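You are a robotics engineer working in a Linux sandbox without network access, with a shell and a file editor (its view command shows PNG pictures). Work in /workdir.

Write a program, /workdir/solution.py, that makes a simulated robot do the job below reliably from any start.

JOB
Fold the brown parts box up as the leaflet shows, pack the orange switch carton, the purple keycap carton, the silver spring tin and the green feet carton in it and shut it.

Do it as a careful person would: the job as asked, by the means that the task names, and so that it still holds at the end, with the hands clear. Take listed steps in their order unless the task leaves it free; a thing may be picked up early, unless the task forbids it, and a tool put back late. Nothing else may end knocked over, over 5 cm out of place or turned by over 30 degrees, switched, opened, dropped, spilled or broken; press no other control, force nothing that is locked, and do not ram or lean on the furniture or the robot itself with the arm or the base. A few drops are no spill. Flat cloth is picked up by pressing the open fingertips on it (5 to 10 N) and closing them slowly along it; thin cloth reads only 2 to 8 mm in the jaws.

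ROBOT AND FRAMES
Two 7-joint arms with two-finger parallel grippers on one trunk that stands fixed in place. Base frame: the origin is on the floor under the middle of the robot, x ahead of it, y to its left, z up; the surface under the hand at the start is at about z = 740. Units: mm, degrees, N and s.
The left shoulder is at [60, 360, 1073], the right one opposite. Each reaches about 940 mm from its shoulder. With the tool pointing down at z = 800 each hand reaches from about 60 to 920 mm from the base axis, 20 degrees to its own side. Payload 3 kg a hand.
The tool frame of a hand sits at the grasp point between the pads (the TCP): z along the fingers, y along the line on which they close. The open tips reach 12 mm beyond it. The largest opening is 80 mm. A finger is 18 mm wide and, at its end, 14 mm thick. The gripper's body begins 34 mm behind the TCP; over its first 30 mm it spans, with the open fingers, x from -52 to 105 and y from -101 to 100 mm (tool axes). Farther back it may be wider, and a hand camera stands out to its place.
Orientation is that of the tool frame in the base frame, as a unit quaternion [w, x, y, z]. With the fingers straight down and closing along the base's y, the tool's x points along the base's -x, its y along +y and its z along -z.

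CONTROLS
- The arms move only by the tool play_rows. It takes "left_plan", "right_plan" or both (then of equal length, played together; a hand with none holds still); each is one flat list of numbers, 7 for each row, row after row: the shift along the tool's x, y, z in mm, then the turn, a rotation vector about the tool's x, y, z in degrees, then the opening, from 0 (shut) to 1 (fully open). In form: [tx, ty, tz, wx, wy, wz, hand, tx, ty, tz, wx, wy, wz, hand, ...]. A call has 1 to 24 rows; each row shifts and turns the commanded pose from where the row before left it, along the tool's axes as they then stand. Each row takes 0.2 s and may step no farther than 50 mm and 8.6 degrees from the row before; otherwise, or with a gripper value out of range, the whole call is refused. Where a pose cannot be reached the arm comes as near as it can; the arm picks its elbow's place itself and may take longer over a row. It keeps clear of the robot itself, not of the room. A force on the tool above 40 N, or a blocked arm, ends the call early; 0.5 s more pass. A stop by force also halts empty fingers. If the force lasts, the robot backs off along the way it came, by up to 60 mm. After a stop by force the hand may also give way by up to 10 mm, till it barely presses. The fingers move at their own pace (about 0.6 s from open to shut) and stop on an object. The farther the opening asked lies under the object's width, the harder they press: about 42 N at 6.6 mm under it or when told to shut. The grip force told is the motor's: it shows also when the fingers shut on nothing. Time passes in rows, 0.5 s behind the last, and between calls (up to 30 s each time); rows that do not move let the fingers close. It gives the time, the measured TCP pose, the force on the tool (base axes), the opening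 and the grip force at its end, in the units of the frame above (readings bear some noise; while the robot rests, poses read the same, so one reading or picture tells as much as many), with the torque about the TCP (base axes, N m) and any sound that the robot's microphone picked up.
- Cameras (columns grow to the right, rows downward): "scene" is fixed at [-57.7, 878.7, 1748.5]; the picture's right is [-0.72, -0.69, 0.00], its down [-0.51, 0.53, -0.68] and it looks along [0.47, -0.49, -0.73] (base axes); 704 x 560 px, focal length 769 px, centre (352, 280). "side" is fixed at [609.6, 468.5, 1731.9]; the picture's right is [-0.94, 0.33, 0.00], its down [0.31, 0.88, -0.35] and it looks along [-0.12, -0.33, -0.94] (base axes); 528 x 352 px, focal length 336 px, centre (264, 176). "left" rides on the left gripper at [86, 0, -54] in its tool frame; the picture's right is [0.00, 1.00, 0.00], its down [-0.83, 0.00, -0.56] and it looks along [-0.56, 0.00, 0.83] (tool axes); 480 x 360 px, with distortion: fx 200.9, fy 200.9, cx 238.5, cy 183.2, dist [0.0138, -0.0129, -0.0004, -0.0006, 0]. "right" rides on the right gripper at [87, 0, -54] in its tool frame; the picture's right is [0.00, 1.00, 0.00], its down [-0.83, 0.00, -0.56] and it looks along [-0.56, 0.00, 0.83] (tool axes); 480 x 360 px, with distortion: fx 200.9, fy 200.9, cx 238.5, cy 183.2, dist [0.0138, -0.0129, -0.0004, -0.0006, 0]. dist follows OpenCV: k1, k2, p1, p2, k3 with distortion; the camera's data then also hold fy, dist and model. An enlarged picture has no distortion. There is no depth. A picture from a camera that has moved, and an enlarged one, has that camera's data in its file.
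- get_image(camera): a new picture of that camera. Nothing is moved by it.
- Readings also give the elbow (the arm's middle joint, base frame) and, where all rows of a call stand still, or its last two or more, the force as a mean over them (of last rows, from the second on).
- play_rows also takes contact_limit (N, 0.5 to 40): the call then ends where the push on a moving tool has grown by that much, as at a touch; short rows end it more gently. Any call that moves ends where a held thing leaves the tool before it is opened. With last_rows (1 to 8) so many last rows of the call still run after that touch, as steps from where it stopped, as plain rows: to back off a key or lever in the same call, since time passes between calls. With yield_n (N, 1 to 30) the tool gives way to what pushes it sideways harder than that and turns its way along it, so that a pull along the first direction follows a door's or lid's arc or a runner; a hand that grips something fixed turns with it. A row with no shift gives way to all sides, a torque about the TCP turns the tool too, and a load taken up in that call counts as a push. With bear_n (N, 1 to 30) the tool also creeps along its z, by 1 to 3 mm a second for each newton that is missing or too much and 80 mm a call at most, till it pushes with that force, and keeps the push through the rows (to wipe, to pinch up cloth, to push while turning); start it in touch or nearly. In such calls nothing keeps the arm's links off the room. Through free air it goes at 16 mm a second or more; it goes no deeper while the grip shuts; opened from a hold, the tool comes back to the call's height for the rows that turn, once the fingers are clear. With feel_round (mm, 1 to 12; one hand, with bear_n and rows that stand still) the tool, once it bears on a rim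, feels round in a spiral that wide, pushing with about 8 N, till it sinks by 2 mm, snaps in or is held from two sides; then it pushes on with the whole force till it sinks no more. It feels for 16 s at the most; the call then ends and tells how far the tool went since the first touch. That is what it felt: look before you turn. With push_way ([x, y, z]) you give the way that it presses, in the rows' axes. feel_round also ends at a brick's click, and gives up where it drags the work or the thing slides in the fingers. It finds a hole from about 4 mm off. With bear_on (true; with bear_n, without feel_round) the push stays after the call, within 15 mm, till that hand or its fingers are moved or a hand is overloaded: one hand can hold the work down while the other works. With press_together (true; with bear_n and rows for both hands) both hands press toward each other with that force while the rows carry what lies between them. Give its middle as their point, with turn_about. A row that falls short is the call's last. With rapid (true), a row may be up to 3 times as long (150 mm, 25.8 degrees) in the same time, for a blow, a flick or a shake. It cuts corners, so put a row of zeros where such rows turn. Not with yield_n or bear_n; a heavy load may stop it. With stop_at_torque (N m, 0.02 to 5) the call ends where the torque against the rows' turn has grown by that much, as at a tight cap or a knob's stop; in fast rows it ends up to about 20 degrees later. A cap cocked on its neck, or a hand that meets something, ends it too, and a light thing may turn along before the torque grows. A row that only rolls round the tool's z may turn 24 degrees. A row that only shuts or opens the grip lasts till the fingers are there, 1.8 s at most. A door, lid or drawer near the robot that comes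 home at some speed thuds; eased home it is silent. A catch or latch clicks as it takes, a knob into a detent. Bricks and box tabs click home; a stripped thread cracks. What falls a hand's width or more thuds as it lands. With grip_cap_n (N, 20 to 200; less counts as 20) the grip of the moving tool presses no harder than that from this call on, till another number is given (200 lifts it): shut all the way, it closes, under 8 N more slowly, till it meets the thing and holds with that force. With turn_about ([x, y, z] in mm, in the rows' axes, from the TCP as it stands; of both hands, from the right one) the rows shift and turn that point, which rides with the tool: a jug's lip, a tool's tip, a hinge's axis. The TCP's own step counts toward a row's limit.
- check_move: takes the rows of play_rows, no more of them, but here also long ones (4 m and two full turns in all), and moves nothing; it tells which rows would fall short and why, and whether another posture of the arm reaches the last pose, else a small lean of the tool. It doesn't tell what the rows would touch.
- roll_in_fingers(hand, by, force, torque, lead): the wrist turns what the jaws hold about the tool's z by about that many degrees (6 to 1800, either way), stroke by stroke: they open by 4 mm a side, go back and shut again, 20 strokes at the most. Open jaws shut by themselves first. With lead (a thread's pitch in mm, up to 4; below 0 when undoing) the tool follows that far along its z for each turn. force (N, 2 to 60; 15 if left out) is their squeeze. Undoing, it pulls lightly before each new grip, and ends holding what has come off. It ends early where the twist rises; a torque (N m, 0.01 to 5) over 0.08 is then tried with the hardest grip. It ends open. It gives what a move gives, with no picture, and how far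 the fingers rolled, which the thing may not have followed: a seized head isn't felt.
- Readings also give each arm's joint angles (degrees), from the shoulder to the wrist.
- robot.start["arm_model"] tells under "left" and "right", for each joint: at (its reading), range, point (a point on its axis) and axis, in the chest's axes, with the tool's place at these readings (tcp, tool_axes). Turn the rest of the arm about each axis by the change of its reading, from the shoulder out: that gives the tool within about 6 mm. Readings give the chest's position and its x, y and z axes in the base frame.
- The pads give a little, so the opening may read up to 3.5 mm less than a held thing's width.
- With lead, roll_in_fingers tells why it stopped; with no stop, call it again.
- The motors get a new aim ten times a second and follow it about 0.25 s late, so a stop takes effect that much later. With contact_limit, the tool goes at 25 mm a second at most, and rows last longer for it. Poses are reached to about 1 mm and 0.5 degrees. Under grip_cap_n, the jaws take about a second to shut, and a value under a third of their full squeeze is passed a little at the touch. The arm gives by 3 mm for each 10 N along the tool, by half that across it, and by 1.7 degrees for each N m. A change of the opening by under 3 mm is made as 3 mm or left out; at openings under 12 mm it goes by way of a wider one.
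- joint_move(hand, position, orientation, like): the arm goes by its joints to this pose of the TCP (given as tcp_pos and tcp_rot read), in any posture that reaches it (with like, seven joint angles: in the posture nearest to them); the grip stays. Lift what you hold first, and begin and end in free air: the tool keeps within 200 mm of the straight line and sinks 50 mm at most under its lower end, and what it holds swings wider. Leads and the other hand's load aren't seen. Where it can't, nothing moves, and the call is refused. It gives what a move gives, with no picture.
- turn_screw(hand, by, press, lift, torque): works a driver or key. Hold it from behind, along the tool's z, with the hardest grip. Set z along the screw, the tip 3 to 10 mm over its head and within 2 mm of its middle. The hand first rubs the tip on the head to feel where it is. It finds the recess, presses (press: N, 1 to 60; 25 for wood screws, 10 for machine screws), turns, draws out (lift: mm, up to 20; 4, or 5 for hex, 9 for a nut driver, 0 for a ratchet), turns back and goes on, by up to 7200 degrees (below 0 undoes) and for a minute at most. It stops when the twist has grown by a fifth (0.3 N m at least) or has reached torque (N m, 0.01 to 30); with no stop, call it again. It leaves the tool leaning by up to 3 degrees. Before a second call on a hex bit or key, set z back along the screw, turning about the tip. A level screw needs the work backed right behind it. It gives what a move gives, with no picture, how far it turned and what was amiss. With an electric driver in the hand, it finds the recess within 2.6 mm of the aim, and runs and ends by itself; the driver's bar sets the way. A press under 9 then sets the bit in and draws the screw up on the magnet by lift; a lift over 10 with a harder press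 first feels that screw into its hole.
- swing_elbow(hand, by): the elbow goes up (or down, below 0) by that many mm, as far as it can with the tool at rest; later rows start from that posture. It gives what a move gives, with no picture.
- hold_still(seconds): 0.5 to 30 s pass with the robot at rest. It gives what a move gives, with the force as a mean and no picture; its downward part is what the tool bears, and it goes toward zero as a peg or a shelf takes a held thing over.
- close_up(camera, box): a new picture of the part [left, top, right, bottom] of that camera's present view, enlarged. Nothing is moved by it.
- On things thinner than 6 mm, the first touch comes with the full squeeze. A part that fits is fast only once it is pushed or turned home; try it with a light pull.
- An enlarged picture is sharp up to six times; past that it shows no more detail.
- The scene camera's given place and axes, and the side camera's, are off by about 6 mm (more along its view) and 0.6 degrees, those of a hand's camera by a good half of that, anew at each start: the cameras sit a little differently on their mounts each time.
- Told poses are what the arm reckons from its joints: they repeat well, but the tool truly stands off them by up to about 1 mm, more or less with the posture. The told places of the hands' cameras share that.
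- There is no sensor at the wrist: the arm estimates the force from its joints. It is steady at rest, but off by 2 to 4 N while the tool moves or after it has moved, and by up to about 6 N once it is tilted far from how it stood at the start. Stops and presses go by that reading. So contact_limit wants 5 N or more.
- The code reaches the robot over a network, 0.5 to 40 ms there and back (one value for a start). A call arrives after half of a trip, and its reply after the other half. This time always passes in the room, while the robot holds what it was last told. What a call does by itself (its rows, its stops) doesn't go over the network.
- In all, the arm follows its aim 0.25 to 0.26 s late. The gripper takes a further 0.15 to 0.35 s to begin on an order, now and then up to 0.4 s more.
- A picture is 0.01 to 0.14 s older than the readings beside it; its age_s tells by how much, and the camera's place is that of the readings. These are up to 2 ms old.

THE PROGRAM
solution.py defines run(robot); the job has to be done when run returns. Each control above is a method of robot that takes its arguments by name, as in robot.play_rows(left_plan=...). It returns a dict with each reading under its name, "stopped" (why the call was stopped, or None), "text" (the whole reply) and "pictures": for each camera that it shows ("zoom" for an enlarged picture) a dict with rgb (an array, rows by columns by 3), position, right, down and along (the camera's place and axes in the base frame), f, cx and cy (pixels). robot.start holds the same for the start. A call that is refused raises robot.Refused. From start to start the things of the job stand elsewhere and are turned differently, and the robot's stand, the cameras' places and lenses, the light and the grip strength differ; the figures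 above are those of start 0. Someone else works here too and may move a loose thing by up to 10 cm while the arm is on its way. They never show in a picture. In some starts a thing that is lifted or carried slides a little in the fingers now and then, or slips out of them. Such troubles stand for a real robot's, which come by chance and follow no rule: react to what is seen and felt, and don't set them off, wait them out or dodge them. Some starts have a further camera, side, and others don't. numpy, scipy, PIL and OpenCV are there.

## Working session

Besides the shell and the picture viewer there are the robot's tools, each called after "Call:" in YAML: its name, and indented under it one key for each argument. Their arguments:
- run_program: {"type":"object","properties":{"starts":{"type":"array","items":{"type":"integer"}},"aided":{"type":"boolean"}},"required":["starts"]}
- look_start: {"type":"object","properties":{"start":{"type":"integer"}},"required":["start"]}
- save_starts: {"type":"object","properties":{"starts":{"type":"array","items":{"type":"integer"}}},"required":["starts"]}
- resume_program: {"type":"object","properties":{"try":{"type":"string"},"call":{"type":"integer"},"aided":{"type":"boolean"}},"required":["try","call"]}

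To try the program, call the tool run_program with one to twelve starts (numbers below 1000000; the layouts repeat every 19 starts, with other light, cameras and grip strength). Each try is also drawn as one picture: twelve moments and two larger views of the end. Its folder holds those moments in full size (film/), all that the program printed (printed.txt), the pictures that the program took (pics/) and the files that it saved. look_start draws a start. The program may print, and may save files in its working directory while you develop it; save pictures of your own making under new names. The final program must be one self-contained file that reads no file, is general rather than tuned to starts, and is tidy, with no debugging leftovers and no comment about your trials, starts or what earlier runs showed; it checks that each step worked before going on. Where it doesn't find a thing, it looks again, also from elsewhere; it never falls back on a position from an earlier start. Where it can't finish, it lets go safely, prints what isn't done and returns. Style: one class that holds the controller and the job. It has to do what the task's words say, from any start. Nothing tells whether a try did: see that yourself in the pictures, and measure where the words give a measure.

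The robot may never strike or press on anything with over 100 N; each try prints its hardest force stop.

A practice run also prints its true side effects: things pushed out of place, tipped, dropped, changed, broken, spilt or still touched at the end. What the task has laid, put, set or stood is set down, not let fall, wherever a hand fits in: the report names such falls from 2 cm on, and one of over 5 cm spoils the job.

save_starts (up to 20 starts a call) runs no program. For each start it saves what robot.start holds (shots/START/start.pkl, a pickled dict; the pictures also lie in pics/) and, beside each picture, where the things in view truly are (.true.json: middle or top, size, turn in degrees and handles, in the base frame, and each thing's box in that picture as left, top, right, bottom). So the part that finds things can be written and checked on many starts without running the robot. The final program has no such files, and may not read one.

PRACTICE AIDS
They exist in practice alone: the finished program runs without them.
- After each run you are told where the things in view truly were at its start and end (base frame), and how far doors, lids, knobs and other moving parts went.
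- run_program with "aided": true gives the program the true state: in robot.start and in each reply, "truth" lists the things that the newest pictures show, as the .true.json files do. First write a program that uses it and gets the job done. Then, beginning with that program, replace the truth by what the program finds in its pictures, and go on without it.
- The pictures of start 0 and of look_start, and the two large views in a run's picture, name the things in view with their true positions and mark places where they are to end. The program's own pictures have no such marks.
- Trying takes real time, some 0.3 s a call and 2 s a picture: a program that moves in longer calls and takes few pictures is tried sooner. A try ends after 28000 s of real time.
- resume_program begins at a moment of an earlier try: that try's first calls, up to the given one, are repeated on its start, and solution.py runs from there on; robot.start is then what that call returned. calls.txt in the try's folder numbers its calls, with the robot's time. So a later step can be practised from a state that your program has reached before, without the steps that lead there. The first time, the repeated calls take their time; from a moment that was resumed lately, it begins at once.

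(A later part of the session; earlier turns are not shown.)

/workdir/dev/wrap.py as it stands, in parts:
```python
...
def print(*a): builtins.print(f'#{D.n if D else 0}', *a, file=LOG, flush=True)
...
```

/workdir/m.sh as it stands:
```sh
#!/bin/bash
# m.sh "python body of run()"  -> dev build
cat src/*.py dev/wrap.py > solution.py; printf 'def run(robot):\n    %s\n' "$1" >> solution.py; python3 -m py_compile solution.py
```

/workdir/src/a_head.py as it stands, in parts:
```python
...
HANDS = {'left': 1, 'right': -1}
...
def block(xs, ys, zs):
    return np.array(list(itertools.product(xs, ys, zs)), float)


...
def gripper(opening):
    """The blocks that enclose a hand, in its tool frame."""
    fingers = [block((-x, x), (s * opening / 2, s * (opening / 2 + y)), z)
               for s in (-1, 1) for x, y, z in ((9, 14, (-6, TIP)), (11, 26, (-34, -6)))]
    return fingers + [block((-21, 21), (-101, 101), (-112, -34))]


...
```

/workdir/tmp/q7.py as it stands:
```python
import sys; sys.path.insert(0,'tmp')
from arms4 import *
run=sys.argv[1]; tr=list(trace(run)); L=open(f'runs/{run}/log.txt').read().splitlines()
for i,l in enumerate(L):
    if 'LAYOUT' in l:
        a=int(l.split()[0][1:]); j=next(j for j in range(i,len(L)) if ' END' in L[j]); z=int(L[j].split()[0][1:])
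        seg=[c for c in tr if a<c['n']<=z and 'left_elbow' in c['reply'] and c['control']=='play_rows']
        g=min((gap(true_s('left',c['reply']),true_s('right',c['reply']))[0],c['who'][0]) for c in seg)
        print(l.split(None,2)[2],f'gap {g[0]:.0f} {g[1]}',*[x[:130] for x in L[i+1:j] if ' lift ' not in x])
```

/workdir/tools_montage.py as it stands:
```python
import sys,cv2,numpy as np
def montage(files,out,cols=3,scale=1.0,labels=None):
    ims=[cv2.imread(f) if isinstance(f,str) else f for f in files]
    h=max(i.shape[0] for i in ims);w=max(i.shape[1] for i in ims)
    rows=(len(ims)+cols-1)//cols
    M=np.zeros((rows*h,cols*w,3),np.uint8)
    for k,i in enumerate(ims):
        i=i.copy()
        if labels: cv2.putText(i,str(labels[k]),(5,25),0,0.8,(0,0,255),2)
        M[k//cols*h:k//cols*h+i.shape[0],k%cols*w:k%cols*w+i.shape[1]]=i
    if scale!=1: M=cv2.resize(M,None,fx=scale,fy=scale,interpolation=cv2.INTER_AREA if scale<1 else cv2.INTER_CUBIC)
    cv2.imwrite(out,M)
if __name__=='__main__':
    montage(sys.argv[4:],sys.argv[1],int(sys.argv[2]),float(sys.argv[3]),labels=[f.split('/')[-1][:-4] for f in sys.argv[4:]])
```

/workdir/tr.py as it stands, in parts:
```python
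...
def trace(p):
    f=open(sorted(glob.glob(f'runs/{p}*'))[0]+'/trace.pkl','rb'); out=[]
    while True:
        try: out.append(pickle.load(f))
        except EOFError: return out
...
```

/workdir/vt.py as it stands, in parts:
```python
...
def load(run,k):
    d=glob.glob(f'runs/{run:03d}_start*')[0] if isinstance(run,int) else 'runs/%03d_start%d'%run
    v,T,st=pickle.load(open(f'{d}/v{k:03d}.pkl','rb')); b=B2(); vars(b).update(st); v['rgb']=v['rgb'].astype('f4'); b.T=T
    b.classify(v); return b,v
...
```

```bash
cd /workdir; python3 tr.py 129_start3017 23 29 | cut -c1-200;  python3 tr.py 129_start3017 26 26 x | grep -v "^left\|chest" | cut -c1-200; python3 tr.py 121_start5000 33 39 | cut -c1-200; cat > tmp/q8.py <<'EOF'
from vt import *
from tr import trace
import sys
for run in sys.argv[1:]:
    best=[]
    for c in trace(run):
        for h in HANDS:
            p,R,o=c['aim'][h]; P=np.vstack(gripper(o)+[block((-55,110),(-20,20),(-90,-42)),block((-70,70),(-70,90),(-360,-108))])@R.T+p
            best.append((round(P[:,0].max()),c['n'],h,c['who'][0],P[P[:,0].argmax()].round().tolist()))
    print(run,sorted(best)[-3:])
EOF
PYTHONPATH=$PYTHONPATH:. python3 tmp/q8.py 128_start3017 129_start3017; grep -n "leaflet" shots/*/pics/*scene.true.json -l | head -3; ls shots | tr '\n' ' '
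```

```text
#23 lift_edge r1 [-118 -35 34] lag[1.3 -0.1 0.5] w44.0 F[0 0 -2]
#24 lift_edge r1 [-118 -35 34] lag[0.8 -0.8 0.4] w44.0 F[0 0 -2]
#25 lift_edge r24 [-102 -35 66] lag[0.8 0.1 0.3] w44.0 F[2 1 -1]
#26 lift_edge r14 [-82 -35 74] lag[-14.6 0.1 -5.3] w44.0 F[2 1 -1]
#27 lift_edge r10 [-129 -35 67] lag[-14.3 -0.1 -5] w44.0 F[0 1 -2]
#28 hover r3 [-191 -35 106] lag[-0.1 0.2 -0.1] w0.0 F[2 -0 -0]
#29 unpin l2 [54 1 26] lag[0.4 -0 -0.7] w47.9 F[-1 -1 -0]
#26 lift_edge r14 [-82 -35 74] lag[-14.6 0.1 -5.3] w44.0 F[2 1 -1]
time: 69.1
right_tcp_pos: [454.2, 248.3, 820.7]
right_tcp_rot: [0.034, -0.679, 0.733, -0.038]
right_wrist_force: [2.2, 1.3, -0.8]
right_ft_torque: [0.05, -0.02, -0.03]
right_gripper_width: 44.0
right_grip_force: 0.1
right_joint angles: [39.9, 51.0, 23.0, 83.7, -31.0, 49.0, -10.3]
right_elbow: [264.0, -147.1, 1213.0]
right joints allow a turn about the tool's z of: [160.0, -30.0]
#33 lift_edge r13 [-88 -35 28] lag[-4.5 0.3 1.1] w80.0 F[-9 -4 3]
#34 lift_edge r11 [-131 -35 10] lag[0.7 -0.6 0.7] w44.2 F[2 1 1]
#35 lift_edge r2 [-130 -35 6] lag[0.3 -0.4 0.8] w44.2 F[1 -1 1]
#36 lift_edge r6 [-118 -35 6] lag[0.2 -0.5 1] w44.2 F[2 1 0]
#37 lift_edge r1 [-118 -35 6] lag[-1.4 -0.3 0.9] w44.5 F[-1 -1 0]
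#38 lift_edge r24 [-102 -35 37] lag[-1.1 -0 0.5] w44.5 F[-4 -1 1]
#39 lift_edge r14 [-82 -35 46] lag[-1.1 -0.1 1.6] w44.2 F[-2 0 0]
128_start3017 [(902, 542, 'left', 'pin', [902.0, 213.0, 1214.0]), (926, 544, 'left', 'crease', [926.0, 211.0, 1132.0]), (936, 543, 'left', 'hover', [936.0, 209.0, 1188.0])]
129_start3017 [(867, 546, 'left', 'rise', [867.0, 246.0, 1169.0]), (871, 793, 'left', 'crease', [871.0, 302.0, 1132.0]), (881, 792, 'left', 'hover', [881.0, 300.0, 1188.0])]
shots/16/pics/000_scene.true.json
shots/9/pics/000_scene.true.json
0 1 10 11 12 13 14 15 16 17 18 2 3 4 5 6 7 8 9 
```

```bash
cd /workdir; python3 -c "
import json
print([(t['centre'],t['yaw']) for t in json.load(open('shots/15/pics/000_scene.true.json')) if 'leaflet' in t['name']])"; ./m.sh "start(robot).do_job()"; cat > dg.sh <<'EOF'
#!/bin/bash
# dg.sh RUNPREFIX: short digest of dev logs
for d in runs/$1*; do echo "== ${d#runs/}: $(grep -v "^#[0-9]* *\(table\|HEARD click\|part \|grip\)" $d/log.txt | grep ":\|ERR\|OFF\|appr\|MOVED\|HEARD\|packed and\|[a-z]w=[0-9]*/\|lf=[0-9]*/" | grep -v "ftbw.*bw=-*0/4\|stfw.*fw=-*0/[23]\|fw=[23][0-9]/\(89\|90\)\|bw=4[0-9]/1[5-8] lf=[0-9]*$\|OFF r press_tabs" | cut -c1-130 | tr '\n' '|')"; done
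EOF
chmod +x dg.sh; ./dg.sh 127_start500
```

```text
== 127_start5002: #30   OFF r pin [ 1.5  0.3 15. ] 0.4|#51   OFF r pin [ 1.6  0.4 14.8] 0.4|#590 v108 stbip [539,146,-24]  bw=20/88 lid=94 lf=86|#590 The box is folded, packed and shut.|
== 127_start5006: #513 MOVED silver [ 397. -174.  753.] [ 458. -206.  753.] -46.0 0|#513 pack the silver spring tin: the silver spring tin has moved|#610 v114 stbip [499,148,-23]  bw=20/88 lid=95/89 lf=84/90|#610 The box is folded, packed and shut.|Traceback (most recent call last):
  File "<string>", line 3, in <module>
    print([(t['centre'],t['yaw']) for t in json.load(open('shots/15/pics/000_scene.true.json')) if 'leaflet' in t['name']])
                                                                                                                ~^^^^^^^^
TypeError: string indices must be integers, not 'str'
```

Call:
run_program:
  starts: [6004,6005,6006,6007,6012,6016,6017,6019,6021,6022]
  aided: true

```text
start 6004: the program ran to its end; ended at 997 s after 595 calls; force stops 0; side effects: none; picture: runs/130_start6004/film.png
truly, at the start (base frame, mm): brown parts box middle [546.0, 277.0, 741.0], turned -4.0 degrees; orange switch carton middle [519.0, -182.0, 754.0], turned 157.0 degrees; brown parts box inside top [546.0, 278.0, 743.0], turned -4.0 degrees; purple keycap carton middle [467.0, -73.0, 753.0], turned 150.0 degrees; silver spring tin middle [557.0, -116.0, 753.0], turned 154.0 degrees; green feet carton middle [429.0, -139.0, 753.0], turned 160.0 degrees; blue order tray middle [495.0, -129.0, 746.0], turned 154.0 degrees; brown parts box back wall middle [552.0, 363.0, 741.0], turned to -0.0 degrees (shut 90.0, open 0.0); brown parts box right side middle [667.0, 268.0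, 741.0], turned to 0.0 degrees (shut 90.0, open 0.0); brown parts box right back ear middle [673.0, 353.0, 741.0], turned to 0.0 degrees (shut 90.0, open 0.0); brown parts box front wall middle [540.0, 191.0, 741.0], turned to -0.0 degrees (shut 90.0, open 0.0); brown parts box lid middle [558.0, 443.0, 741.0], turned to -0.0 degrees (shut 90.0, open 0.0); brown parts box wall top middle [538.0, 163.0, 741.0], turned to -0.0 degrees (shut 90.0, open 0.0); brown parts box left side middle [425.0, 285.0, 741.0], turned to 0.0 degrees (shut 90.0, open 0.0); brown parts box right front ear middle [660.0, 181.0, 741.0], turned to -0.0 degrees (shut 90.0, open 0.0); brown parts box left back ear middle [431.0, 371.0, 741.0], turned to 0.0 degrees (shut 90.0, open 0.0)
truly, at the end (base frame, mm): brown parts box middle [514.0, 141.0, 741.0], turned -25.0 degrees; orange switch carton middle [523.0, 166.0, 753.0], turned -25.0 degrees; brown parts box inside top [515.0, 143.0, 743.0], turned -25.0 degrees; purple keycap carton middle [505.0, 122.0, 752.0], turned 155.0 degrees; silver spring tin middle [569.0, 112.0, 752.0], turned 154.0 degrees; green feet carton middle [457.0, 169.0, 752.0], turned 65.0 degrees; brown parts box wall top middle [490.0, 88.0, 791.0], turned to 88.9 degrees (shut 90.0, open 0.0); brown parts box right front ear middle [551.0, 60.0, 766.0], turned to 89.6 degrees (shut 90.0, open 0.0); brown parts box front wall middle [489.0, 85.0, 766.0], turned to 89.4 degrees (shut 90.0, open 0.0); brown parts box inner wall middle [492.0, 92.0, 767.0], turned to 90.3 degrees (shut 90.0, open 0.0); brown parts box lid flap middle [493.0, 96.0, 764.0], turned to 84.2 degrees (shut 90.0, open 0.0); brown parts box lid middle [517.0, 148.0, 787.0], turned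 to 95.4 degrees (shut 90.0, open 0.0); brown parts box right lid wing middle [600.0, 107.0, 769.0], turned to 89.0 degrees (shut 90.0, open 0.0); brown parts box right side middle [602.0, 101.0, 766.0], turned to 89.8 degrees (shut 90.0, open 0.0); brown parts box left front ear middle [429.0, 116.0, 766.0], turned to 89.6 degrees (shut 90.0, open 0.0); brown parts box left back ear middle [476.0, 223.0, 766.0], turned to 89.5 degrees (shut 90.0, open 0.0)
truly, parts that move: brown parts box back wall turns from 90 (shut) to 0 (open) degrees: -0 at the start, -1.1 to 90.6 on the way, 87.6 at the end; brown parts box right side turns from 90 (shut) to 0 (open) degrees: 0 at the start, 0 to 139.6 on the way, 89.8 at the end; brown parts box right back ear turns from 90 (shut) to 0 (open) degrees: 0 at the start, -10.6 to 144.8 on the way, 90 at the end; brown parts box front wall turns from 90 (shut) to 0 (open) degrees: -0 at the start, -0 to 91 on the way, 89.4 at the end; brown parts box lid turns from 90 (shut) to 0 (open) degrees: -0 at the start, -0.6 to 95.4 on the way, 95.4 at the end; brown parts box wall top turns from 90 (shut) to 0 (open) degrees: -0 at the start, -0 to 96.1 on the way, 88.9 at the end; brown parts box left side turns from 90 (shut) to 0 (open) degrees: 0 at the start, 0 to 139.3 on the way, 89.8 at the end; brown parts box right front ear turns from 90 (shut) to 0 (open) degrees: -0 at the start, -10.6 to 145.2 on the way, 89.6 at the end

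start 6005: the program ran to its end; ended at 1160 s after 715 calls; force stops 4, the hardest at 51 N; side effects: none; picture: runs/130_start6005/film.png
truly, at the start (base frame, mm): brown parts box middle [487.0, 187.0, 741.0], turned 44.0 degrees; orange switch carton middle [433.0, -98.0, 754.0], turned -7.0 degrees; brown parts box inside top [486.0, 189.0, 743.0], turned 44.0 degrees; purple keycap carton middle [514.0, -190.0, 753.0], turned -14.0 degrees; silver spring tin middle [415.0, -172.0, 753.0], turned -10.0 degrees; green feet carton middle [532.0, -116.0, 753.0], turned -4.0 degrees; blue order tray middle [471.0, -144.0, 746.0], turned -10.0 degrees; brown parts box right side middle [574.0, 272.0, 741.0], turned to 0.0 degrees (shut 90.0, open 0.0); brown parts box back wall middle [427.0, 249.0, 741.0], turned to -0.0 degrees (shut 90.0, open 0.0); brown parts box right back ear middle [514.0, 333.0, 741.0], turned to 0.0 degrees (shut 90.0, open 0.0); brown parts box front wall middle [547.0, 126.0, 741.0], turned to -0.0 degrees (shut 90.0, open 0.0); brown parts box right front ear middle [635.0, 209.0, 741.0], turned to -0.0 degrees (shut 90.0, open 0.0); brown parts box wall top middle [567.0, 106.0, 741.0], turned to -0.0 degrees (shut 90.0, open 0.0); brown parts box inner wall middle [586.0, 86.0, 741.0], turned to -0.0 degrees (shut 90.0, open 0.0); brown parts box left front ear middle [461.0, 40.0, 741.0], turned to -0.0 degrees (shut 90.0, open 0.0); brown parts box lid middle [371.0, 308.0, 741.0], turned to -0.0 degrees (shut 90.0, open 0.0)
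truly, at the end (base frame, mm): brown parts box middle [498.0, 150.0, 741.0], turned -23.0 degrees; orange switch carton middle [510.0, 176.0, 753.0], turned 156.0 degrees; brown parts box inside top [499.0, 152.0, 743.0], turned -23.0 degrees; purple keycap carton middle [490.0, 133.0, 752.0], turned -23.0 degrees; silver spring tin middle [556.0, 127.0, 752.0], turned -8.0 degrees; green feet carton middle [439.0, 179.0, 752.0], turned -114.0 degrees; brown parts box lid flap middle [519.0, 200.0, 906.0], turned to 24.2 degrees (shut 90.0, open 0.0); brown parts box wall top middle [475.0, 96.0, 791.0], turned to 87.5 degrees (shut 90.0, open 0.0); brown parts box lid middle [529.0, 223.0, 835.0], turned to 51.6 degrees (shut 90.0, open 0.0); brown parts box left lid wing middle [437.0, 243.0, 834.0], turned to 90.1 degrees (shut 90.0, open 0.0); brown parts box right front ear middle [537.0, 70.0, 766.0], turned to 89.6 degrees (shut 90.0, open 0.0); brown parts box front wall middle [474.0, 93.0, 766.0], turned to 89.4 degrees (shut 90.0, open 0.0); brown parts box inner wall middle [476.0, 100.0, 767.0], turned to 91.6 degrees (shut 90.0, open 0.0); brown parts box right lid wing middle [606.0, 170.0, 834.0], turned to 90.3 degrees (shut 90.0, open 0.0); brown parts box right side middle [587.0, 112.0, 766.0], turned to 89.4 degrees (shut 90.0, open 0.0); brown parts box left front ear middle [413.0, 123.0, 766.0], turned to 89.6 degrees (shut 90.0, open 0.0)
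truly, parts that move: brown parts box right side turns from 90 (shut) to 0 (open) degrees: 0 at the start, 0 to 139.9 on the way, 89.4 at the end; brown parts box back wall turns from 90 (shut) to 0 (open) degrees: -0 at the start, -1.1 to 90.7 on the way, 61.9 at the end; brown parts box right back ear turns from 90 (shut) to 0 (open) degrees: 0 at the start, -11.2 to 145.9 on the way, 86.7 at the end; brown parts box front wall turns from 90 (shut) to 0 (open) degrees: -0 at the start, -0 to 91 on the way, 89.4 at the end; brown parts box right front ear turns from 90 (shut) to 0 (open) degrees: -0 at the start, -11.2 to 144.6 on the way, 89.6 at the end; brown parts box wall top turns from 90 (shut) to 0 (open) degrees: -0 at the start, -0 to 94.6 on the way, 87.5 at the end; brown parts box inner wall turns from 90 (shut) to 0 (open) degrees: -0 at the start, -0 to 108.3 on the way, 91.6 at the end; brown parts box left front ear turns from 90 (shut) to 0 (open) degrees: -0 at the start, -9.2 to 145.2 on the way, 89.6 at the end

start 6006: the program ran to its end; ended at 975 s after 588 calls; force stops 0; side effects: none; picture: runs/130_start6006/film.png
truly, at the start (base frame, mm): brown parts box middle [544.0, 262.0, 741.0], turned -35.0 degrees; orange switch carton middle [584.0, -211.0, 754.0], turned 143.0 degrees; brown parts box inside top [545.0, 263.0, 743.0], turned -35.0 degrees; purple keycap carton middle [561.0, -92.0, 753.0], turned 136.0 degrees; silver spring tin middle [637.0, -156.0, 753.0], turned 140.0 degrees; green feet carton middle [508.0, -146.0, 753.0], turned 146.0 degrees; brown parts box left side middle [445.0, 331.0, 741.0], turned to 0.0 degrees (shut 90.0, open 0.0); brown parts box front wall middle [494.0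, 191.0, 741.0], turned to -0.0 degrees (shut 90.0, open 0.0); brown parts box left front ear middle [395.0, 259.0, 741.0], turned to -0.0 degrees (shut 90.0, open 0.0); brown parts box wall top middle [478.0, 168.0, 741.0], turned to -0.0 degrees (shut 90.0, open 0.0); brown parts box back wall middle [593.0, 332.0, 741.0], turned to -0.0 degrees (shut 90.0, open 0.0); brown parts box left back ear middle [494.0, 401.0, 741.0], turned to 0.0 degrees (shut 90.0, open 0.0); brown parts box inner wall middle [463.0, 146.0, 741.0], turned to -0.0 degrees (shut 90.0, open 0.0); brown parts box right side middle [643.0, 192.0, 741.0], turned to 0.0 degrees (shut 90.0, open 0.0); brown parts box right front ear middle [593.0, 121.0, 741.0], turned to -0.0 degrees (shut 90.0, open 0.0); brown parts box lid middle [640.0, 399.0, 741.0], turned to -0.0 degrees (shut 90.0, open 0.0)
truly, at the end (base frame, mm): brown parts box middle [518.0, 138.0, 741.0], turned -24.0 degrees; orange switch carton middle [528.0, 161.0, 753.0], turned -24.0 degrees; brown parts box inside top [519.0, 139.0, 743.0], turned -24.0 degrees; purple keycap carton middle [508.0, 119.0, 752.0], turned 156.0 degrees; silver spring tin middle [574.0, 110.0, 752.0], turned 141.0 degrees; green feet carton middle [460.0, 163.0, 752.0], turned 66.0 degrees; brown parts box wall top middle [494.0, 84.0, 791.0], turned to 86.4 degrees (shut 90.0, open 0.0); brown parts box right front ear middle [556.0, 57.0, 766.0], turned to 89.6 degrees (shut 90.0, open 0.0); brown parts box front wall middle [493.0, 81.0, 766.0], turned to 89.4 degrees (shut 90.0, open 0.0); brown parts box inner wall middle [496.0, 88.0, 767.0], turned to 92.7 degrees (shut 90.0, open 0.0); brown parts box lid flap middle [498.0, 92.0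, 765.0], turned to 84.7 degrees (shut 90.0, open 0.0); brown parts box lid middle [521.0, 144.0, 788.0], turned to 95.0 degrees (shut 90.0, open 0.0); brown parts box right lid wing middle [604.0, 105.0, 770.0], turned to 90.2 degrees (shut 90.0, open 0.0); brown parts box right side middle [606.0, 99.0, 766.0], turned to 89.7 degrees (shut 90.0, open 0.0); brown parts box left back ear middle [478.0, 219.0, 766.0], turned to 89.4 degrees (shut 90.0, open 0.0); brown parts box right back ear middle [605.0, 164.0, 766.0], turned to 89.4 degrees (shut 90.0, open 0.0)
truly, parts that move: brown parts box left side turns from 90 (shut) to 0 (open) degrees: 0 at the start, 0 to 140.4 on the way, 89.7 at the end; brown parts box front wall turns from 90 (shut) to 0 (open) degrees: -0 at the start, -0 to 91.2 on the way, 89.4 at the end; brown parts box left front ear turns from 90 (shut) to 0 (open) degrees: -0 at the start, -12.2 to 144.7 on the way, 89.6 at the end; brown parts box wall top turns from 90 (shut) to 0 (open) degrees: -0 at the start, -0 to 90.5 on the way, 86.4 at the end; brown parts box back wall turns from 90 (shut) to 0 (open) degrees: -0 at the start, -1 to 91 on the way, 87.8 at the end; brown parts box left back ear turns from 90 (shut) to 0 (open) degrees: 0 at the start, -12.2 to 145.4 on the way, 89.4 at the end; brown parts box inner wall turns from 90 (shut) to 0 (open) degrees: -0 at the start, -0 to 109.2 on the way, 92.7 at the end; brown parts box right side turns from 90 (shut) to 0 (open) degrees: 0 at the start, 0 to 138.4 on the way, 89.7 at the end

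start 6007: the program ran to its end; ended at 1007 s after 590 calls; force stops 0; side effects: none; picture: runs/130_start6007/film.png
truly, at the start (base frame, mm): brown parts box middle [557.0, 257.0, 741.0], turned -7.0 degrees; orange switch carton middle [426.0, -259.0, 754.0], turned 150.0 degrees; brown parts box inside top [557.0, 259.0, 743.0], turned -7.0 degrees; purple keycap carton middle [388.0, -143.0, 753.0], turned 143.0 degrees; silver spring tin middle [472.0, -198.0, 753.0], turned 147.0 degrees; green feet carton middle [342.0, -204.0, 753.0], turned 153.0 degrees; brown parts box front wall middle [547.0, 171.0, 741.0], turned to -0.0 degrees (shut 90.0, open 0.0); brown parts box right front ear middle [667.0, 156.0, 741.0], turned to -0.0 degrees (shut 90.0, open 0.0); brown parts box right side middle [677.0, 243.0, 741.0], turned to 0.0 degrees (shut 90.0, open 0.0); brown parts box wall top middle [543.0, 143.0, 741.0], turned to -0.0 degrees (shut 90.0, open 0.0); brown parts box inner wall middle [540.0, 116.0, 741.0], turned to -0.0 degrees (shut 90.0, open 0.0); brown parts box back wall middle [567.0, 343.0, 741.0], turned to -0.0 degrees (shut 90.0, open 0.0); brown parts box right back ear middle [687.0, 328.0, 741.0], turned to 0.0 degrees (shut 90.0, open 0.0); brown parts box left front ear middle [426.0, 184.0, 741.0], turned to -0.0 degrees (shut 90.0, open 0.0); brown parts box left side middle [436.0, 271.0, 741.0], turned to 0.0 degrees (shut 90.0, open 0.0); blue order tray middle [409.0, -202.0, 746.0], turned 147.0 degrees
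truly, at the end (base frame, mm): brown parts box middle [501.0, 147.0, 741.0], turned -24.0 degrees; orange switch carton middle [511.0, 172.0, 753.0], turned -24.0 degrees; brown parts box inside top [502.0, 149.0, 743.0], turned -24.0 degrees; purple keycap carton middle [493.0, 130.0, 752.0], turned 156.0 degrees; silver spring tin middle [559.0, 119.0, 752.0], turned 148.0 degrees; green feet carton middle [444.0, 174.0, 752.0], turned 67.0 degrees; brown parts box wall top middle [477.0, 94.0, 791.0], turned to 88.8 degrees (shut 90.0, open 0.0); brown parts box right front ear middle [539.0, 67.0, 766.0], turned to 89.6 degrees (shut 90.0, open 0.0); brown parts box front wall middle [476.0, 91.0, 766.0], turned to 89.4 degrees (shut 90.0, open 0.0); brown parts box inner wall middle [479.0, 97.0, 767.0], turned to 90.3 degrees (shut 90.0, open 0.0); brown parts box lid flap middle [481.0, 102.0, 764.0], turned to 84.3 degrees (shut 90.0, open 0.0); brown parts box lid middle [504.0, 154.0, 788.0], turned to 95.4 degrees (shut 90.0, open 0.0); brown parts box right lid wing middle [588.0, 115.0, 769.0], turned to 88.9 degrees (shut 90.0, open 0.0); brown parts box right side middle [589.0, 109.0, 766.0], turned to 89.8 degrees (shut 90.0, open 0.0); brown parts box left front ear middle [416.0, 121.0, 766.0], turned to 89.6 degrees (shut 90.0, open 0.0); brown parts box left back ear middle [461.0, 229.0, 766.0], turned to 89.6 degrees (shut 90.0, open 0.0)
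truly, parts that move: brown parts box front wall turns from 90 (shut) to 0 (open) degrees: -0 at the start, -0 to 91.1 on the way, 89.4 at the end; brown parts box right front ear turns from 90 (shut) to 0 (open) degrees: -0 at the start, -8.3 to 144.8 on the way, 89.6 at the end; brown parts box right side turns from 90 (shut) to 0 (open) degrees: 0 at the start, 0 to 138.5 on the way, 89.8 at the end; brown parts box wall top turns from 90 (shut) to 0 (open) degrees: -0 at the start, -0 to 94.9 on the way, 88.8 at the end; brown parts box inner wall turns from 90 (shut) to 0 (open) degrees: -0 at the start, -0 to 108.8 on the way, 90.3 at the end; brown parts box back wall turns from 90 (shut) to 0 (open) degrees: -0 at the start, -1.1 to 90.6 on the way, 87.6 at the end; brown parts box right back ear turns from 90 (shut) to 0 (open) degrees: 0 at the start, -8.3 to 145.1 on the way, 89.6 at the end; brown parts box left front ear turns from 90 (shut) to 0 (open) degrees: -0 at the start, -6.6 to 144.5 on the way, 89.6 at the end

start 6012: the program ran to its end; ended at 983 s after 589 calls; force stops 0; side effects: none; picture: runs/130_start6012/film.png
truly, at the start (base frame, mm): brown parts box middle [525.0, 262.0, 741.0], turned -41.0 degrees; orange switch carton middle [463.0, -224.0, 754.0], turned 103.0 degrees; brown parts box inside top [526.0, 263.0, 743.0], turned -41.0 degrees; purple keycap carton middle [522.0, -117.0, 753.0], turned 96.0 degrees; silver spring tin middle [538.0, -216.0, 753.0], turned 100.0 degrees; green feet carton middle [446.0, -125.0, 753.0], turned 106.0 degrees; brown parts box front wall middle [469.0, 197.0, 741.0], turned to -0.0 degrees (shut 90.0, open 0.0); brown parts box wall top middle [451.0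, 176.0, 741.0], turned to -0.0 degrees (shut 90.0, open 0.0); brown parts box inner wall middle [433.0, 155.0, 741.0], turned to -0.0 degrees (shut 90.0, open 0.0); brown parts box left front ear middle [376.0, 275.0, 741.0], turned to -0.0 degrees (shut 90.0, open 0.0); brown parts box right front ear middle [560.0, 117.0, 741.0], turned to -0.0 degrees (shut 90.0, open 0.0); brown parts box left side middle [433.0, 341.0, 741.0], turned to 0.0 degrees (shut 90.0, open 0.0); brown parts box right side middle [617.0, 183.0, 741.0], turned to 0.0 degrees (shut 90.0, open 0.0); brown parts box back wall middle [581.0, 327.0, 741.0], turned to -0.0 degrees (shut 90.0, open 0.0); brown parts box left back ear middle [489.0, 406.0, 741.0], turned to 0.0 degrees (shut 90.0, open 0.0); blue order tray middle [493.0, -173.0, 746.0], turned 100.0 degrees
truly, at the end (base frame, mm): brown parts box middle [504.0, 143.0, 741.0], turned -25.0 degrees; orange switch carton middle [513.0, 168.0, 753.0], turned -25.0 degrees; purple keycap carton middle [494.0, 125.0, 752.0], turned 155.0 degrees; silver spring tin middle [559.0, 115.0, 752.0], turned 100.0 degrees; green feet carton middle [446.0, 171.0, 752.0], turned 65.0 degrees; brown parts box wall top middle [479.0, 89.0, 791.0], turned to 87.9 degrees (shut 90.0, open 0.0); brown parts box front wall middle [478.0, 86.0, 766.0], turned to 89.4 degrees (shut 90.0, open 0.0); brown parts box inner wall middle [481.0, 93.0, 767.0], turned to 91.2 degrees (shut 90.0, open 0.0); brown parts box lid flap middle [483.0, 97.0, 764.0], turned to 84.3 degrees (shut 90.0, open 0.0); brown parts box lid middle [507.0, 149.0, 788.0], turned to 95.3 degrees (shut 90.0, open 0.0); brown parts box right lid wing middle [590.0, 109.0,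 770.0], turned to 90.1 degrees (shut 90.0, open 0.0); brown parts box right side middle [592.0, 102.0, 766.0], turned to 89.8 degrees (shut 90.0, open 0.0); brown parts box left front ear middle [418.0, 117.0, 766.0], turned to 89.6 degrees (shut 90.0, open 0.0); brown parts box left back ear middle [465.0, 224.0, 766.0], turned to 89.5 degrees (shut 90.0, open 0.0); brown parts box back wall middle [530.0, 199.0, 766.0], turned to 87.6 degrees (shut 90.0, open 0.0); brown parts box right back ear middle [591.0, 167.0, 766.0], turned to 89.5 degrees (shut 90.0, open 0.0)
truly, parts that move: brown parts box front wall turns from 90 (shut) to 0 (open) degrees: -0 at the start, -0 to 91.1 on the way, 89.4 at the end; brown parts box wall top turns from 90 (shut) to 0 (open) degrees: -0 at the start, -0 to 94.1 on the way, 87.9 at the end; brown parts box inner wall turns from 90 (shut) to 0 (open) degrees: -0 at the start, -0 to 108.4 on the way, 91.2 at the end; brown parts box left front ear turns from 90 (shut) to 0 (open) degrees: -0 at the start, -9.8 to 144.5 on the way, 89.6 at the end; brown parts box right front ear turns from 90 (shut) to 0 (open) degrees: -0 at the start, -8.8 to 145 on the way, 89.6 at the end; brown parts box left side turns from 90 (shut) to 0 (open) degrees: 0 at the start, 0 to 139.3 on the way, 89.8 at the end; brown parts box right side turns from 90 (shut) to 0 (open) degrees: 0 at the start, 0 to 138.8 on the way, 89.8 at the end; brown parts box back wall turns from 90 (shut) to 0 (open) degrees: -0 at the start, -1.1 to 90.6 on the way, 87.6 at the end

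start 6016: the program ran to its end; ended at 972 s after 589 calls; force stops 0; side effects: none; picture: runs/130_start6016/film.png
truly, at the start (base frame, mm): brown parts box middle [597.0, 182.0, 741.0], turned -14.0 degrees; orange switch carton middle [589.0, -191.0, 754.0], turned -155.0 degrees; brown parts box inside top [597.0, 184.0, 743.0], turned -14.0 degrees; purple keycap carton middle [473.0, -156.0, 753.0], turned -162.0 degrees; silver spring tin middle [565.0, -119.0, 753.0], turned -158.0 degrees; green feet carton middle [496.0, -229.0, 753.0], turned -152.0 degrees; brown parts box left back ear middle [500.0, 294.0, 741.0], turned to 0.0 degrees (shut 90.0, open 0.0); brown parts box left side middle [479.0, 211.0, 741.0], turned to 0.0 degrees (shut 90.0, open 0.0); brown parts box back wall middle [617.0, 266.0, 741.0], turned to -0.0 degrees (shut 90.0, open 0.0); brown parts box left lid wing middle [531.0, 374.0, 741.0], turned to 0.0 degrees (shut 90.0, open 0.0); brown parts box lid middle [637.0, 345.0, 741.0], turned to -0.0 degrees (shut 90.0, open 0.0); brown parts box left front ear middle [458.0, 126.0, 741.0], turned to -0.0 degrees (shut 90.0, open 0.0); brown parts box front wall middle [576.0, 98.0, 741.0], turned to -0.0 degrees (shut 90.0, open 0.0); blue order tray middle [533.0, -173.0, 746.0], turned -158.0 degrees; brown parts box wall top middle [569.0, 71.0, 741.0], turned to -0.0 degrees (shut 90.0, open 0.0); brown parts box lid flap middle [655.0, 419.0, 741.0], turned to 0.0 degrees (shut 90.0, open 0.0)
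truly, at the end (base frame, mm): brown parts box middle [505.0, 140.0, 741.0], turned -24.0 degrees; brown parts box inside top [506.0, 142.0, 743.0], turned -24.0 degrees; green feet carton middle [448.0, 169.0, 752.0], turned 65.0 degrees; brown parts box wall top middle [481.0, 87.0, 791.0], turned to 84.9 degrees (shut 90.0, open 0.0); brown parts box right front ear middle [543.0, 60.0, 766.0], turned to 89.6 degrees (shut 90.0, open 0.0); brown parts box front wall middle [480.0, 84.0, 766.0], turned to 89.4 degrees (shut 90.0, open 0.0); brown parts box inner wall middle [483.0, 91.0, 767.0], turned to 94.2 degrees (shut 90.0, open 0.0); brown parts box lid flap middle [484.0, 95.0, 766.0], turned to 85.1 degrees (shut 90.0, open 0.0); brown parts box lid middle [508.0, 147.0, 788.0], turned to 94.6 degrees (shut 90.0, open 0.0); brown parts box right lid wing middle [591.0, 107.0, 770.0], turned to 89.8 degrees (shut 90.0, open 0.0); brown parts box right side middle [593.0, 101.0, 766.0], turned to 89.7 degrees (shut 90.0, open 0.0); brown parts box left front ear middle [420.0, 115.0, 766.0], turned to 89.6 degrees (shut 90.0, open 0.0); brown parts box left back ear middle [466.0, 222.0, 766.0], turned to 89.4 degrees (shut 90.0, open 0.0); brown parts box right back ear middle [592.0, 166.0, 766.0], turned to 89.4 degrees (shut 90.0, open 0.0); brown parts box back wall middle [531.0, 198.0, 766.0], turned to 87.5 degrees (shut 90.0, open 0.0); brown parts box left lid wing middle [423.0, 183.0, 770.0], turned to 91.0 degrees (shut 90.0, open 0.0)
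truly, parts that move: brown parts box left back ear turns from 90 (shut) to 0 (open) degrees: 0 at the start, -6.3 to 145.4 on the way, 89.4 at the end; brown parts box left side turns from 90 (shut) to 0 (open) degrees: 0 at the start, 0 to 137.6 on the way, 89.7 at the end; brown parts box back wall turns from 90 (shut) to 0 (open) degrees: -0 at the start, -1.1 to 90.6 on the way, 87.5 at the end; brown parts box left lid wing turns from 90 (shut) to 0 (open) degrees: 0 at the start, 0 to 154.3 on the way, 91 at the end; brown parts box lid turns from 90 (shut) to 0 (open) degrees: -0 at the start, -0.6 to 94.9 on the way, 94.6 at the end; brown parts box left front ear turns from 90 (shut) to 0 (open) degrees: -0 at the start, -6.4 to 144.6 on the way, 89.6 at the end; brown parts box front wall turns from 90 (shut) to 0 (open) degrees: -0 at the start, -0 to 91.2 on the way, 89.4 at the end; brown parts box wall top turns from 90 (shut) to 0 (open) degrees: -0 at the start, -0 to 84.9 on the way, 84.9 at the end

start 6017: the program ran to its end; ended at 987 s after 588 calls; force stops 0; side effects: none; picture: runs/130_start6017/film.png
truly, at the start (base frame, mm): brown parts box middle [464.0, 283.0, 741.0], turned -43.0 degrees; orange switch carton middle [452.0, -113.0, 754.0], turned -62.0 degrees; brown parts box inside top [465.0, 284.0, 743.0], turned -43.0 degrees; purple keycap carton middle [423.0, -231.0, 753.0], turned -69.0 degrees; silver spring tin middle [381.0, -140.0, 753.0], turned -65.0 degrees; green feet carton middle [494.0, -204.0, 753.0], turned -59.0 degrees; brown parts box right side middle [553.0, 201.0, 741.0], turned to 0.0 degrees (shut 90.0, open 0.0); brown parts box right front ear middle [493.0, 137.0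, 741.0], turned to -0.0 degrees (shut 90.0, open 0.0); brown parts box right back ear middle [611.0, 264.0, 741.0], turned to 0.0 degrees (shut 90.0, open 0.0); brown parts box front wall middle [405.0, 220.0, 741.0], turned to -0.0 degrees (shut 90.0, open 0.0); brown parts box wall top middle [387.0, 199.0, 741.0], turned to -0.0 degrees (shut 90.0, open 0.0); brown parts box back wall middle [523.0, 346.0, 741.0], turned to -0.0 degrees (shut 90.0, open 0.0); brown parts box inner wall middle [368.0, 179.0, 741.0], turned to -0.0 degrees (shut 90.0, open 0.0); brown parts box right lid wing middle [660.0, 333.0, 741.0], turned to 0.0 degrees (shut 90.0, open 0.0); brown parts box lid middle [578.0, 406.0, 741.0], turned to -0.0 degrees (shut 90.0, open 0.0); blue order tray middle [436.0, -169.0, 746.0], turned -65.0 degrees
truly, at the end (base frame, mm): brown parts box middle [506.0, 143.0, 741.0], turned -25.0 degrees; orange switch carton middle [516.0, 168.0, 753.0], turned 155.0 degrees; purple keycap carton middle [496.0, 127.0, 752.0], turned -25.0 degrees; silver spring tin middle [562.0, 116.0, 752.0], turned -69.0 degrees; green feet carton middle [447.0, 171.0, 752.0], turned -116.0 degrees; brown parts box wall top middle [481.0, 90.0, 791.0], turned to 87.0 degrees (shut 90.0, open 0.0); brown parts box front wall middle [480.0, 87.0, 766.0], turned to 89.4 degrees (shut 90.0, open 0.0); brown parts box inner wall middle [483.0, 93.0, 767.0], turned to 92.2 degrees (shut 90.0, open 0.0); brown parts box lid flap middle [485.0, 97.0, 765.0], turned to 84.4 degrees (shut 90.0, open 0.0); brown parts box lid middle [509.0, 149.0, 788.0], turned to 95.3 degrees (shut 90.0, open 0.0); brown parts box right lid wing middle [592.0, 109.0, 770.0], turned to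 89.4 degrees (shut 90.0, open 0.0); brown parts box right side middle [594.0, 103.0, 766.0], turned to 89.8 degrees (shut 90.0, open 0.0); brown parts box left front ear middle [420.0, 118.0, 766.0], turned to 89.6 degrees (shut 90.0, open 0.0); brown parts box left back ear middle [467.0, 225.0, 766.0], turned to 89.4 degrees (shut 90.0, open 0.0); brown parts box right back ear middle [593.0, 167.0, 766.0], turned to 89.4 degrees (shut 90.0, open 0.0); brown parts box back wall middle [532.0, 200.0, 766.0], turned to 87.6 degrees (shut 90.0, open 0.0)
truly, parts that move: brown parts box right side turns from 90 (shut) to 0 (open) degrees: 0 at the start, 0 to 139.3 on the way, 89.8 at the end; brown parts box right front ear turns from 90 (shut) to 0 (open) degrees: -0 at the start, -9.8 to 145 on the way, 89.6 at the end; brown parts box right back ear turns from 90 (shut) to 0 (open) degrees: 0 at the start, -9.8 to 145.2 on the way, 89.4 at the end; brown parts box front wall turns from 90 (shut) to 0 (open) degrees: -0 at the start, -0 to 91.1 on the way, 89.4 at the end; brown parts box wall top turns from 90 (shut) to 0 (open) degrees: -0 at the start, -0 to 94 on the way, 87 at the end; brown parts box back wall turns from 90 (shut) to 0 (open) degrees: -0 at the start, -1 to 90.6 on the way, 87.6 at the end; brown parts box inner wall turns from 90 (shut) to 0 (open) degrees: -0 at the start, -0 to 109.2 on the way, 92.2 at the end; brown parts box right lid wing turns from 90 (shut) to 0 (open) degrees: 0 at the start, 0 to 151.4 on the way, 89.4 at the end

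start 6019: the program ran to its end; ended at 965 s after 589 calls; force stops 0; side effects: none; picture: runs/130_start6019/film.png
truly, at the start (base frame, mm): brown parts box middle [456.0, 42.0, 741.0], turned -15.0 degrees; orange switch carton middle [457.0, -306.0, 754.0], turned 79.0 degrees; brown parts box inside top [457.0, 44.0, 743.0], turned -15.0 degrees; purple keycap carton middle [553.0, -231.0, 753.0], turned 72.0 degrees; silver spring tin middle [529.0, -328.0, 753.0], turned 76.0 degrees; green feet carton middle [480.0, -208.0, 753.0], turned 82.0 degrees; teal t-shirt middle [479.0, -636.0, 786.0], its own corners (two of the hem, then the upper outer ends) [[578.0, -679.0, 742.0], [545.0, -660.0, 741.0], [576.0, -596.0, 770.0], [575.0, -610.0, 744.0]], the middle of its top edge [420.0, -615.0, 819.0], 12% lying open; brown parts box left side middle [339.0, 74.0, 741.0], turned to 0.0 degrees (shut 90.0, open 0.0); brown parts box front wall middle [433.0, -41.0, 741.0], turned to -0.0 degrees (shut 90.0, open 0.0); brown parts box back wall middle [479.0, 125.0, 741.0], turned to -0.0 degrees (shut 90.0, open 0.0); blue order tray middle [504.0, -271.0, 746.0], turned 76.0 degrees; brown parts box left front ear middle [316.0, -10.0, 741.0], turned to -0.0 degrees (shut 90.0, open 0.0); brown parts box left back ear middle [362.0, 157.0, 741.0], turned to 0.0 degrees (shut 90.0, open 0.0); brown parts box wall top middle [426.0, -68.0, 741.0], turned to -0.0 degrees (shut 90.0, open 0.0); brown parts box inner wall middle [419.0, -94.0, 741.0], turned to -0.0 degrees (shut 90.0, open 0.0); brown parts box right side middle [573.0, 10.0, 741.0], turned to 0.0 degrees (shut 90.0, open 0.0)
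truly, at the end (base frame, mm): brown parts box middle [522.0, 140.0, 741.0], turned -23.0 degrees; orange switch carton middle [532.0, 166.0, 753.0], turned -23.0 degrees; brown parts box inside top [522.0, 142.0, 743.0], turned -23.0 degrees; purple keycap carton middle [512.0, 123.0, 752.0], turned -24.0 degrees; silver spring tin middle [577.0, 113.0, 752.0], turned 77.0 degrees; green feet carton middle [464.0, 167.0, 752.0], turned -114.0 degrees; brown parts box wall top middle [498.0, 86.0, 791.0], turned to 87.1 degrees (shut 90.0, open 0.0); brown parts box right front ear middle [560.0, 60.0, 766.0], turned to 89.6 degrees (shut 90.0, open 0.0); brown parts box front wall middle [497.0, 83.0, 766.0], turned to 89.4 degrees (shut 90.0, open 0.0); brown parts box inner wall middle [500.0, 90.0, 767.0], turned to 92.0 degrees (shut 90.0, open 0.0); brown parts box lid flap middle [502.0, 94.0, 765.0], turned to 84.5 degrees (shut 90.0, open 0.0); brown parts box lid middle [525.0, 147.0, 788.0], turned to 95.2 degrees (shut 90.0, open 0.0); brown parts box right lid wing middle [608.0, 108.0, 770.0], turned to 89.7 degrees (shut 90.0, open 0.0); brown parts box right side middle [610.0, 102.0, 766.0], turned to 89.7 degrees (shut 90.0, open 0.0); brown parts box left front ear middle [437.0, 113.0, 766.0], turned to 89.6 degrees (shut 90.0, open 0.0); brown parts box left back ear middle [482.0, 221.0, 766.0], turned to 89.6 degrees (shut 90.0, open 0.0)
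truly, parts that move: brown parts box left side turns from 90 (shut) to 0 (open) degrees: 0 at the start, 0 to 139.3 on the way, 89.7 at the end; brown parts box front wall turns from 90 (shut) to 0 (open) degrees: -0 at the start, -0 to 91.1 on the way, 89.4 at the end; brown parts box back wall turns from 90 (shut) to 0 (open) degrees: -0 at the start, -1 to 90.7 on the way, 87.6 at the end; brown parts box left front ear turns from 90 (shut) to 0 (open) degrees: -0 at the start, -10 to 143.9 on the way, 89.6 at the end; brown parts box left back ear turns from 90 (shut) to 0 (open) degrees: 0 at the start, -9.9 to 145.9 on the way, 89.6 at the end; brown parts box wall top turns from 90 (shut) to 0 (open) degrees: -0 at the start, -0 to 92.2 on the way, 87.1 at the end; brown parts box inner wall turns from 90 (shut) to 0 (open) degrees: -0 at the start, -0 to 108.4 on the way, 92 at the end; brown parts box right side turns from 90 (shut) to 0 (open) degrees: 0 at the start, 0 to 139.8 on the way, 89.7 at the end

start 6021: the program ran to its end; ended at 972 s after 588 calls; force stops 0; side effects: none; picture: runs/130_start6021/film.png
truly, at the start (base frame, mm): brown parts box middle [484.0, 248.0, 741.0], turned 44.0 degrees; orange switch carton middle [415.0, -222.0, 754.0], turned 107.0 degrees; brown parts box inside top [483.0, 250.0, 743.0], turned 44.0 degrees; purple keycap carton middle [466.0, -111.0, 753.0], turned 100.0 degrees; silver spring tin middle [490.0, -208.0, 753.0], turned 104.0 degrees; green feet carton middle [391.0, -125.0, 753.0], turned 110.0 degrees; brown parts box front wall middle [544.0, 186.0, 741.0], turned to -0.0 degrees (shut 90.0, open 0.0); brown parts box wall top middle [563.0, 166.0, 741.0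], turned to -0.0 degrees (shut 90.0, open 0.0); brown parts box left side middle [397.0, 164.0, 741.0], turned to 0.0 degrees (shut 90.0, open 0.0); brown parts box left front ear middle [458.0, 101.0, 741.0], turned to -0.0 degrees (shut 90.0, open 0.0); brown parts box inner wall middle [582.0, 146.0, 741.0], turned to -0.0 degrees (shut 90.0, open 0.0); brown parts box back wall middle [425.0, 311.0, 741.0], turned to -0.0 degrees (shut 90.0, open 0.0); brown parts box left back ear middle [338.0, 226.0, 741.0], turned to 0.0 degrees (shut 90.0, open 0.0); brown parts box right side middle [572.0, 332.0, 741.0], turned to 0.0 degrees (shut 90.0, open 0.0); brown parts box right front ear middle [632.0, 269.0, 741.0], turned to -0.0 degrees (shut 90.0, open 0.0); brown parts box right back ear middle [512.0, 394.0, 741.0], turned to 0.0 degrees (shut 90.0, open 0.0)
truly, at the end (base frame, mm): brown parts box middle [501.0, 149.0, 741.0], turned -24.0 degrees; orange switch carton middle [511.0, 175.0, 753.0], turned -24.0 degrees; brown parts box inside top [502.0, 150.0, 743.0], turned -24.0 degrees; purple keycap carton middle [492.0, 132.0, 752.0], turned 156.0 degrees; silver spring tin middle [559.0, 121.0, 752.0], turned 105.0 degrees; green feet carton middle [444.0, 176.0, 752.0], turned 66.0 degrees; brown parts box wall top middle [478.0, 95.0, 791.0], turned to 88.4 degrees (shut 90.0, open 0.0); brown parts box right front ear middle [539.0, 68.0, 766.0], turned to 89.6 degrees (shut 90.0, open 0.0); brown parts box front wall middle [476.0, 92.0, 766.0], turned to 89.4 degrees (shut 90.0, open 0.0); brown parts box inner wall middle [479.0, 99.0, 767.0], turned to 90.7 degrees (shut 90.0, open 0.0); brown parts box lid flap middle [481.0, 103.0,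 764.0], turned to 84.3 degrees (shut 90.0, open 0.0); brown parts box lid middle [504.0, 155.0, 788.0], turned to 95.4 degrees (shut 90.0, open 0.0); brown parts box right lid wing middle [588.0, 116.0, 769.0], turned to 89.3 degrees (shut 90.0, open 0.0); brown parts box right side middle [590.0, 110.0, 766.0], turned to 89.8 degrees (shut 90.0, open 0.0); brown parts box left front ear middle [416.0, 123.0, 766.0], turned to 89.6 degrees (shut 90.0, open 0.0); brown parts box left back ear middle [462.0, 230.0, 766.0], turned to 89.5 degrees (shut 90.0, open 0.0)
truly, parts that move: brown parts box front wall turns from 90 (shut) to 0 (open) degrees: -0 at the start, -0 to 91.1 on the way, 89.4 at the end; brown parts box wall top turns from 90 (shut) to 0 (open) degrees: -0 at the start, -0 to 93.9 on the way, 88.4 at the end; brown parts box left side turns from 90 (shut) to 0 (open) degrees: 0 at the start, 0 to 139.1 on the way, 89.8 at the end; brown parts box left front ear turns from 90 (shut) to 0 (open) degrees: -0 at the start, -9.5 to 144.2 on the way, 89.6 at the end; brown parts box inner wall turns from 90 (shut) to 0 (open) degrees: -0 at the start, -0 to 107.7 on the way, 90.7 at the end; brown parts box back wall turns from 90 (shut) to 0 (open) degrees: -0 at the start, -1.1 to 90.8 on the way, 87.6 at the end; brown parts box left back ear turns from 90 (shut) to 0 (open) degrees: 0 at the start, -9.5 to 145.5 on the way, 89.5 at the end; brown parts box right side turns from 90 (shut) to 0 (open) degrees: 0 at the start, 0 to 139.5 on the way, 89.8 at the end

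start 6022: the program ran to its end; ended at 985 s after 590 calls; force stops 0; side effects: none; picture: runs/130_start6022/film.png
truly, at the start (base frame, mm): brown parts box middle [544.0, 266.0, 741.0], turned 169.0 degrees; orange switch carton middle [445.0, -135.0, 754.0], turned -63.0 degrees; brown parts box inside top [543.0, 265.0, 743.0], turned 169.0 degrees; purple keycap carton middle [414.0, -253.0, 753.0], turned -70.0 degrees; silver spring tin middle [374.0, -161.0, 753.0], turned -66.0 degrees; green feet carton middle [485.0, -227.0, 753.0], turned -60.0 degrees; brown parts box left side middle [662.0, 243.0, 741.0], turned to 0.0 degrees (shut 90.0, open 0.0); brown parts box left back ear middle [645.0, 159.0, 741.0], turned to 0.0 degrees (shut 90.0, open 0.0); brown parts box back wall middle [527.0, 182.0, 741.0], turned to -0.0 degrees (shut 90.0, open 0.0); brown parts box left front ear middle [680.0, 328.0, 741.0], turned to -0.0 degrees (shut 90.0, open 0.0); brown parts box left lid wing middle [618.0, 78.0, 741.0], turned to 0.0 degrees (shut 90.0, open 0.0); brown parts box front wall middle [561.0, 351.0, 741.0], turned to -0.0 degrees (shut 90.0, open 0.0); brown parts box lid middle [511.0, 102.0, 741.0], turned to -0.0 degrees (shut 90.0, open 0.0); brown parts box wall top middle [566.0, 378.0, 741.0], turned to -0.0 degrees (shut 90.0, open 0.0); brown parts box inner wall middle [572.0, 405.0, 741.0], turned to -0.0 degrees (shut 90.0, open 0.0); brown parts box right side middle [425.0, 290.0, 741.0], turned to 0.0 degrees (shut 90.0, open 0.0)
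truly, at the end (base frame, mm): brown parts box middle [513.0, 142.0, 741.0], turned -24.0 degrees; orange switch carton middle [525.0, 165.0, 753.0], turned 156.0 degrees; brown parts box inside top [514.0, 144.0, 743.0], turned -24.0 degrees; purple keycap carton middle [505.0, 122.0, 752.0], turned -25.0 degrees; silver spring tin middle [569.0, 115.0, 752.0], turned -65.0 degrees; brown parts box wall top middle [489.0, 89.0, 791.0], turned to 87.5 degrees (shut 90.0, open 0.0); brown parts box right front ear middle [551.0, 61.0, 766.0], turned to 89.6 degrees (shut 90.0, open 0.0); brown parts box front wall middle [488.0, 86.0, 766.0], turned to 89.4 degrees (shut 90.0, open 0.0); brown parts box inner wall middle [491.0, 92.0, 767.0], turned to 91.7 degrees (shut 90.0, open 0.0); brown parts box lid flap middle [493.0, 96.0, 765.0], turned to 84.4 degrees (shut 90.0, open 0.0); brown parts box lid middle [516.0, 149.0, 788.0], turned to 95.3 degrees (shut 90.0, open 0.0); brown parts box right lid wing middle [600.0, 109.0, 770.0], turned to 89.2 degrees (shut 90.0, open 0.0); brown parts box right side middle [602.0, 103.0, 766.0], turned to 89.8 degrees (shut 90.0, open 0.0); brown parts box left front ear middle [428.0, 116.0, 766.0], turned to 89.6 degrees (shut 90.0, open 0.0); brown parts box left back ear middle [474.0, 224.0, 766.0], turned to 89.5 degrees (shut 90.0, open 0.0); brown parts box back wall middle [539.0, 199.0, 766.0], turned to 87.6 degrees (shut 90.0, open 0.0)
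truly, parts that move: brown parts box left side turns from 90 (shut) to 0 (open) degrees: 0 at the start, 0 to 139.7 on the way, 89.8 at the end; brown parts box left back ear turns from 90 (shut) to 0 (open) degrees: 0 at the start, -10.7 to 145.2 on the way, 89.5 at the end; brown parts box back wall turns from 90 (shut) to 0 (open) degrees: -0 at the start, -1.1 to 90.6 on the way, 87.6 at the end; brown parts box left front ear turns from 90 (shut) to 0 (open) degrees: -0 at the start, -10.7 to 144.6 on the way, 89.6 at the end; brown parts box left lid wing turns from 90 (shut) to 0 (open) degrees: 0 at the start, 0 to 155.2 on the way, 91.2 at the end; brown parts box front wall turns from 90 (shut) to 0 (open) degrees: -0 at the start, -0 to 91.2 on the way, 89.4 at the end; brown parts box lid turns from 90 (shut) to 0 (open) degrees: -0 at the start, -0.6 to 95.3 on the way, 95.3 at the end; brown parts box wall top turns from 90 (shut) to 0 (open) degrees: -0 at the start, -0 to 90.6 on the way, 87.5 at the end
```

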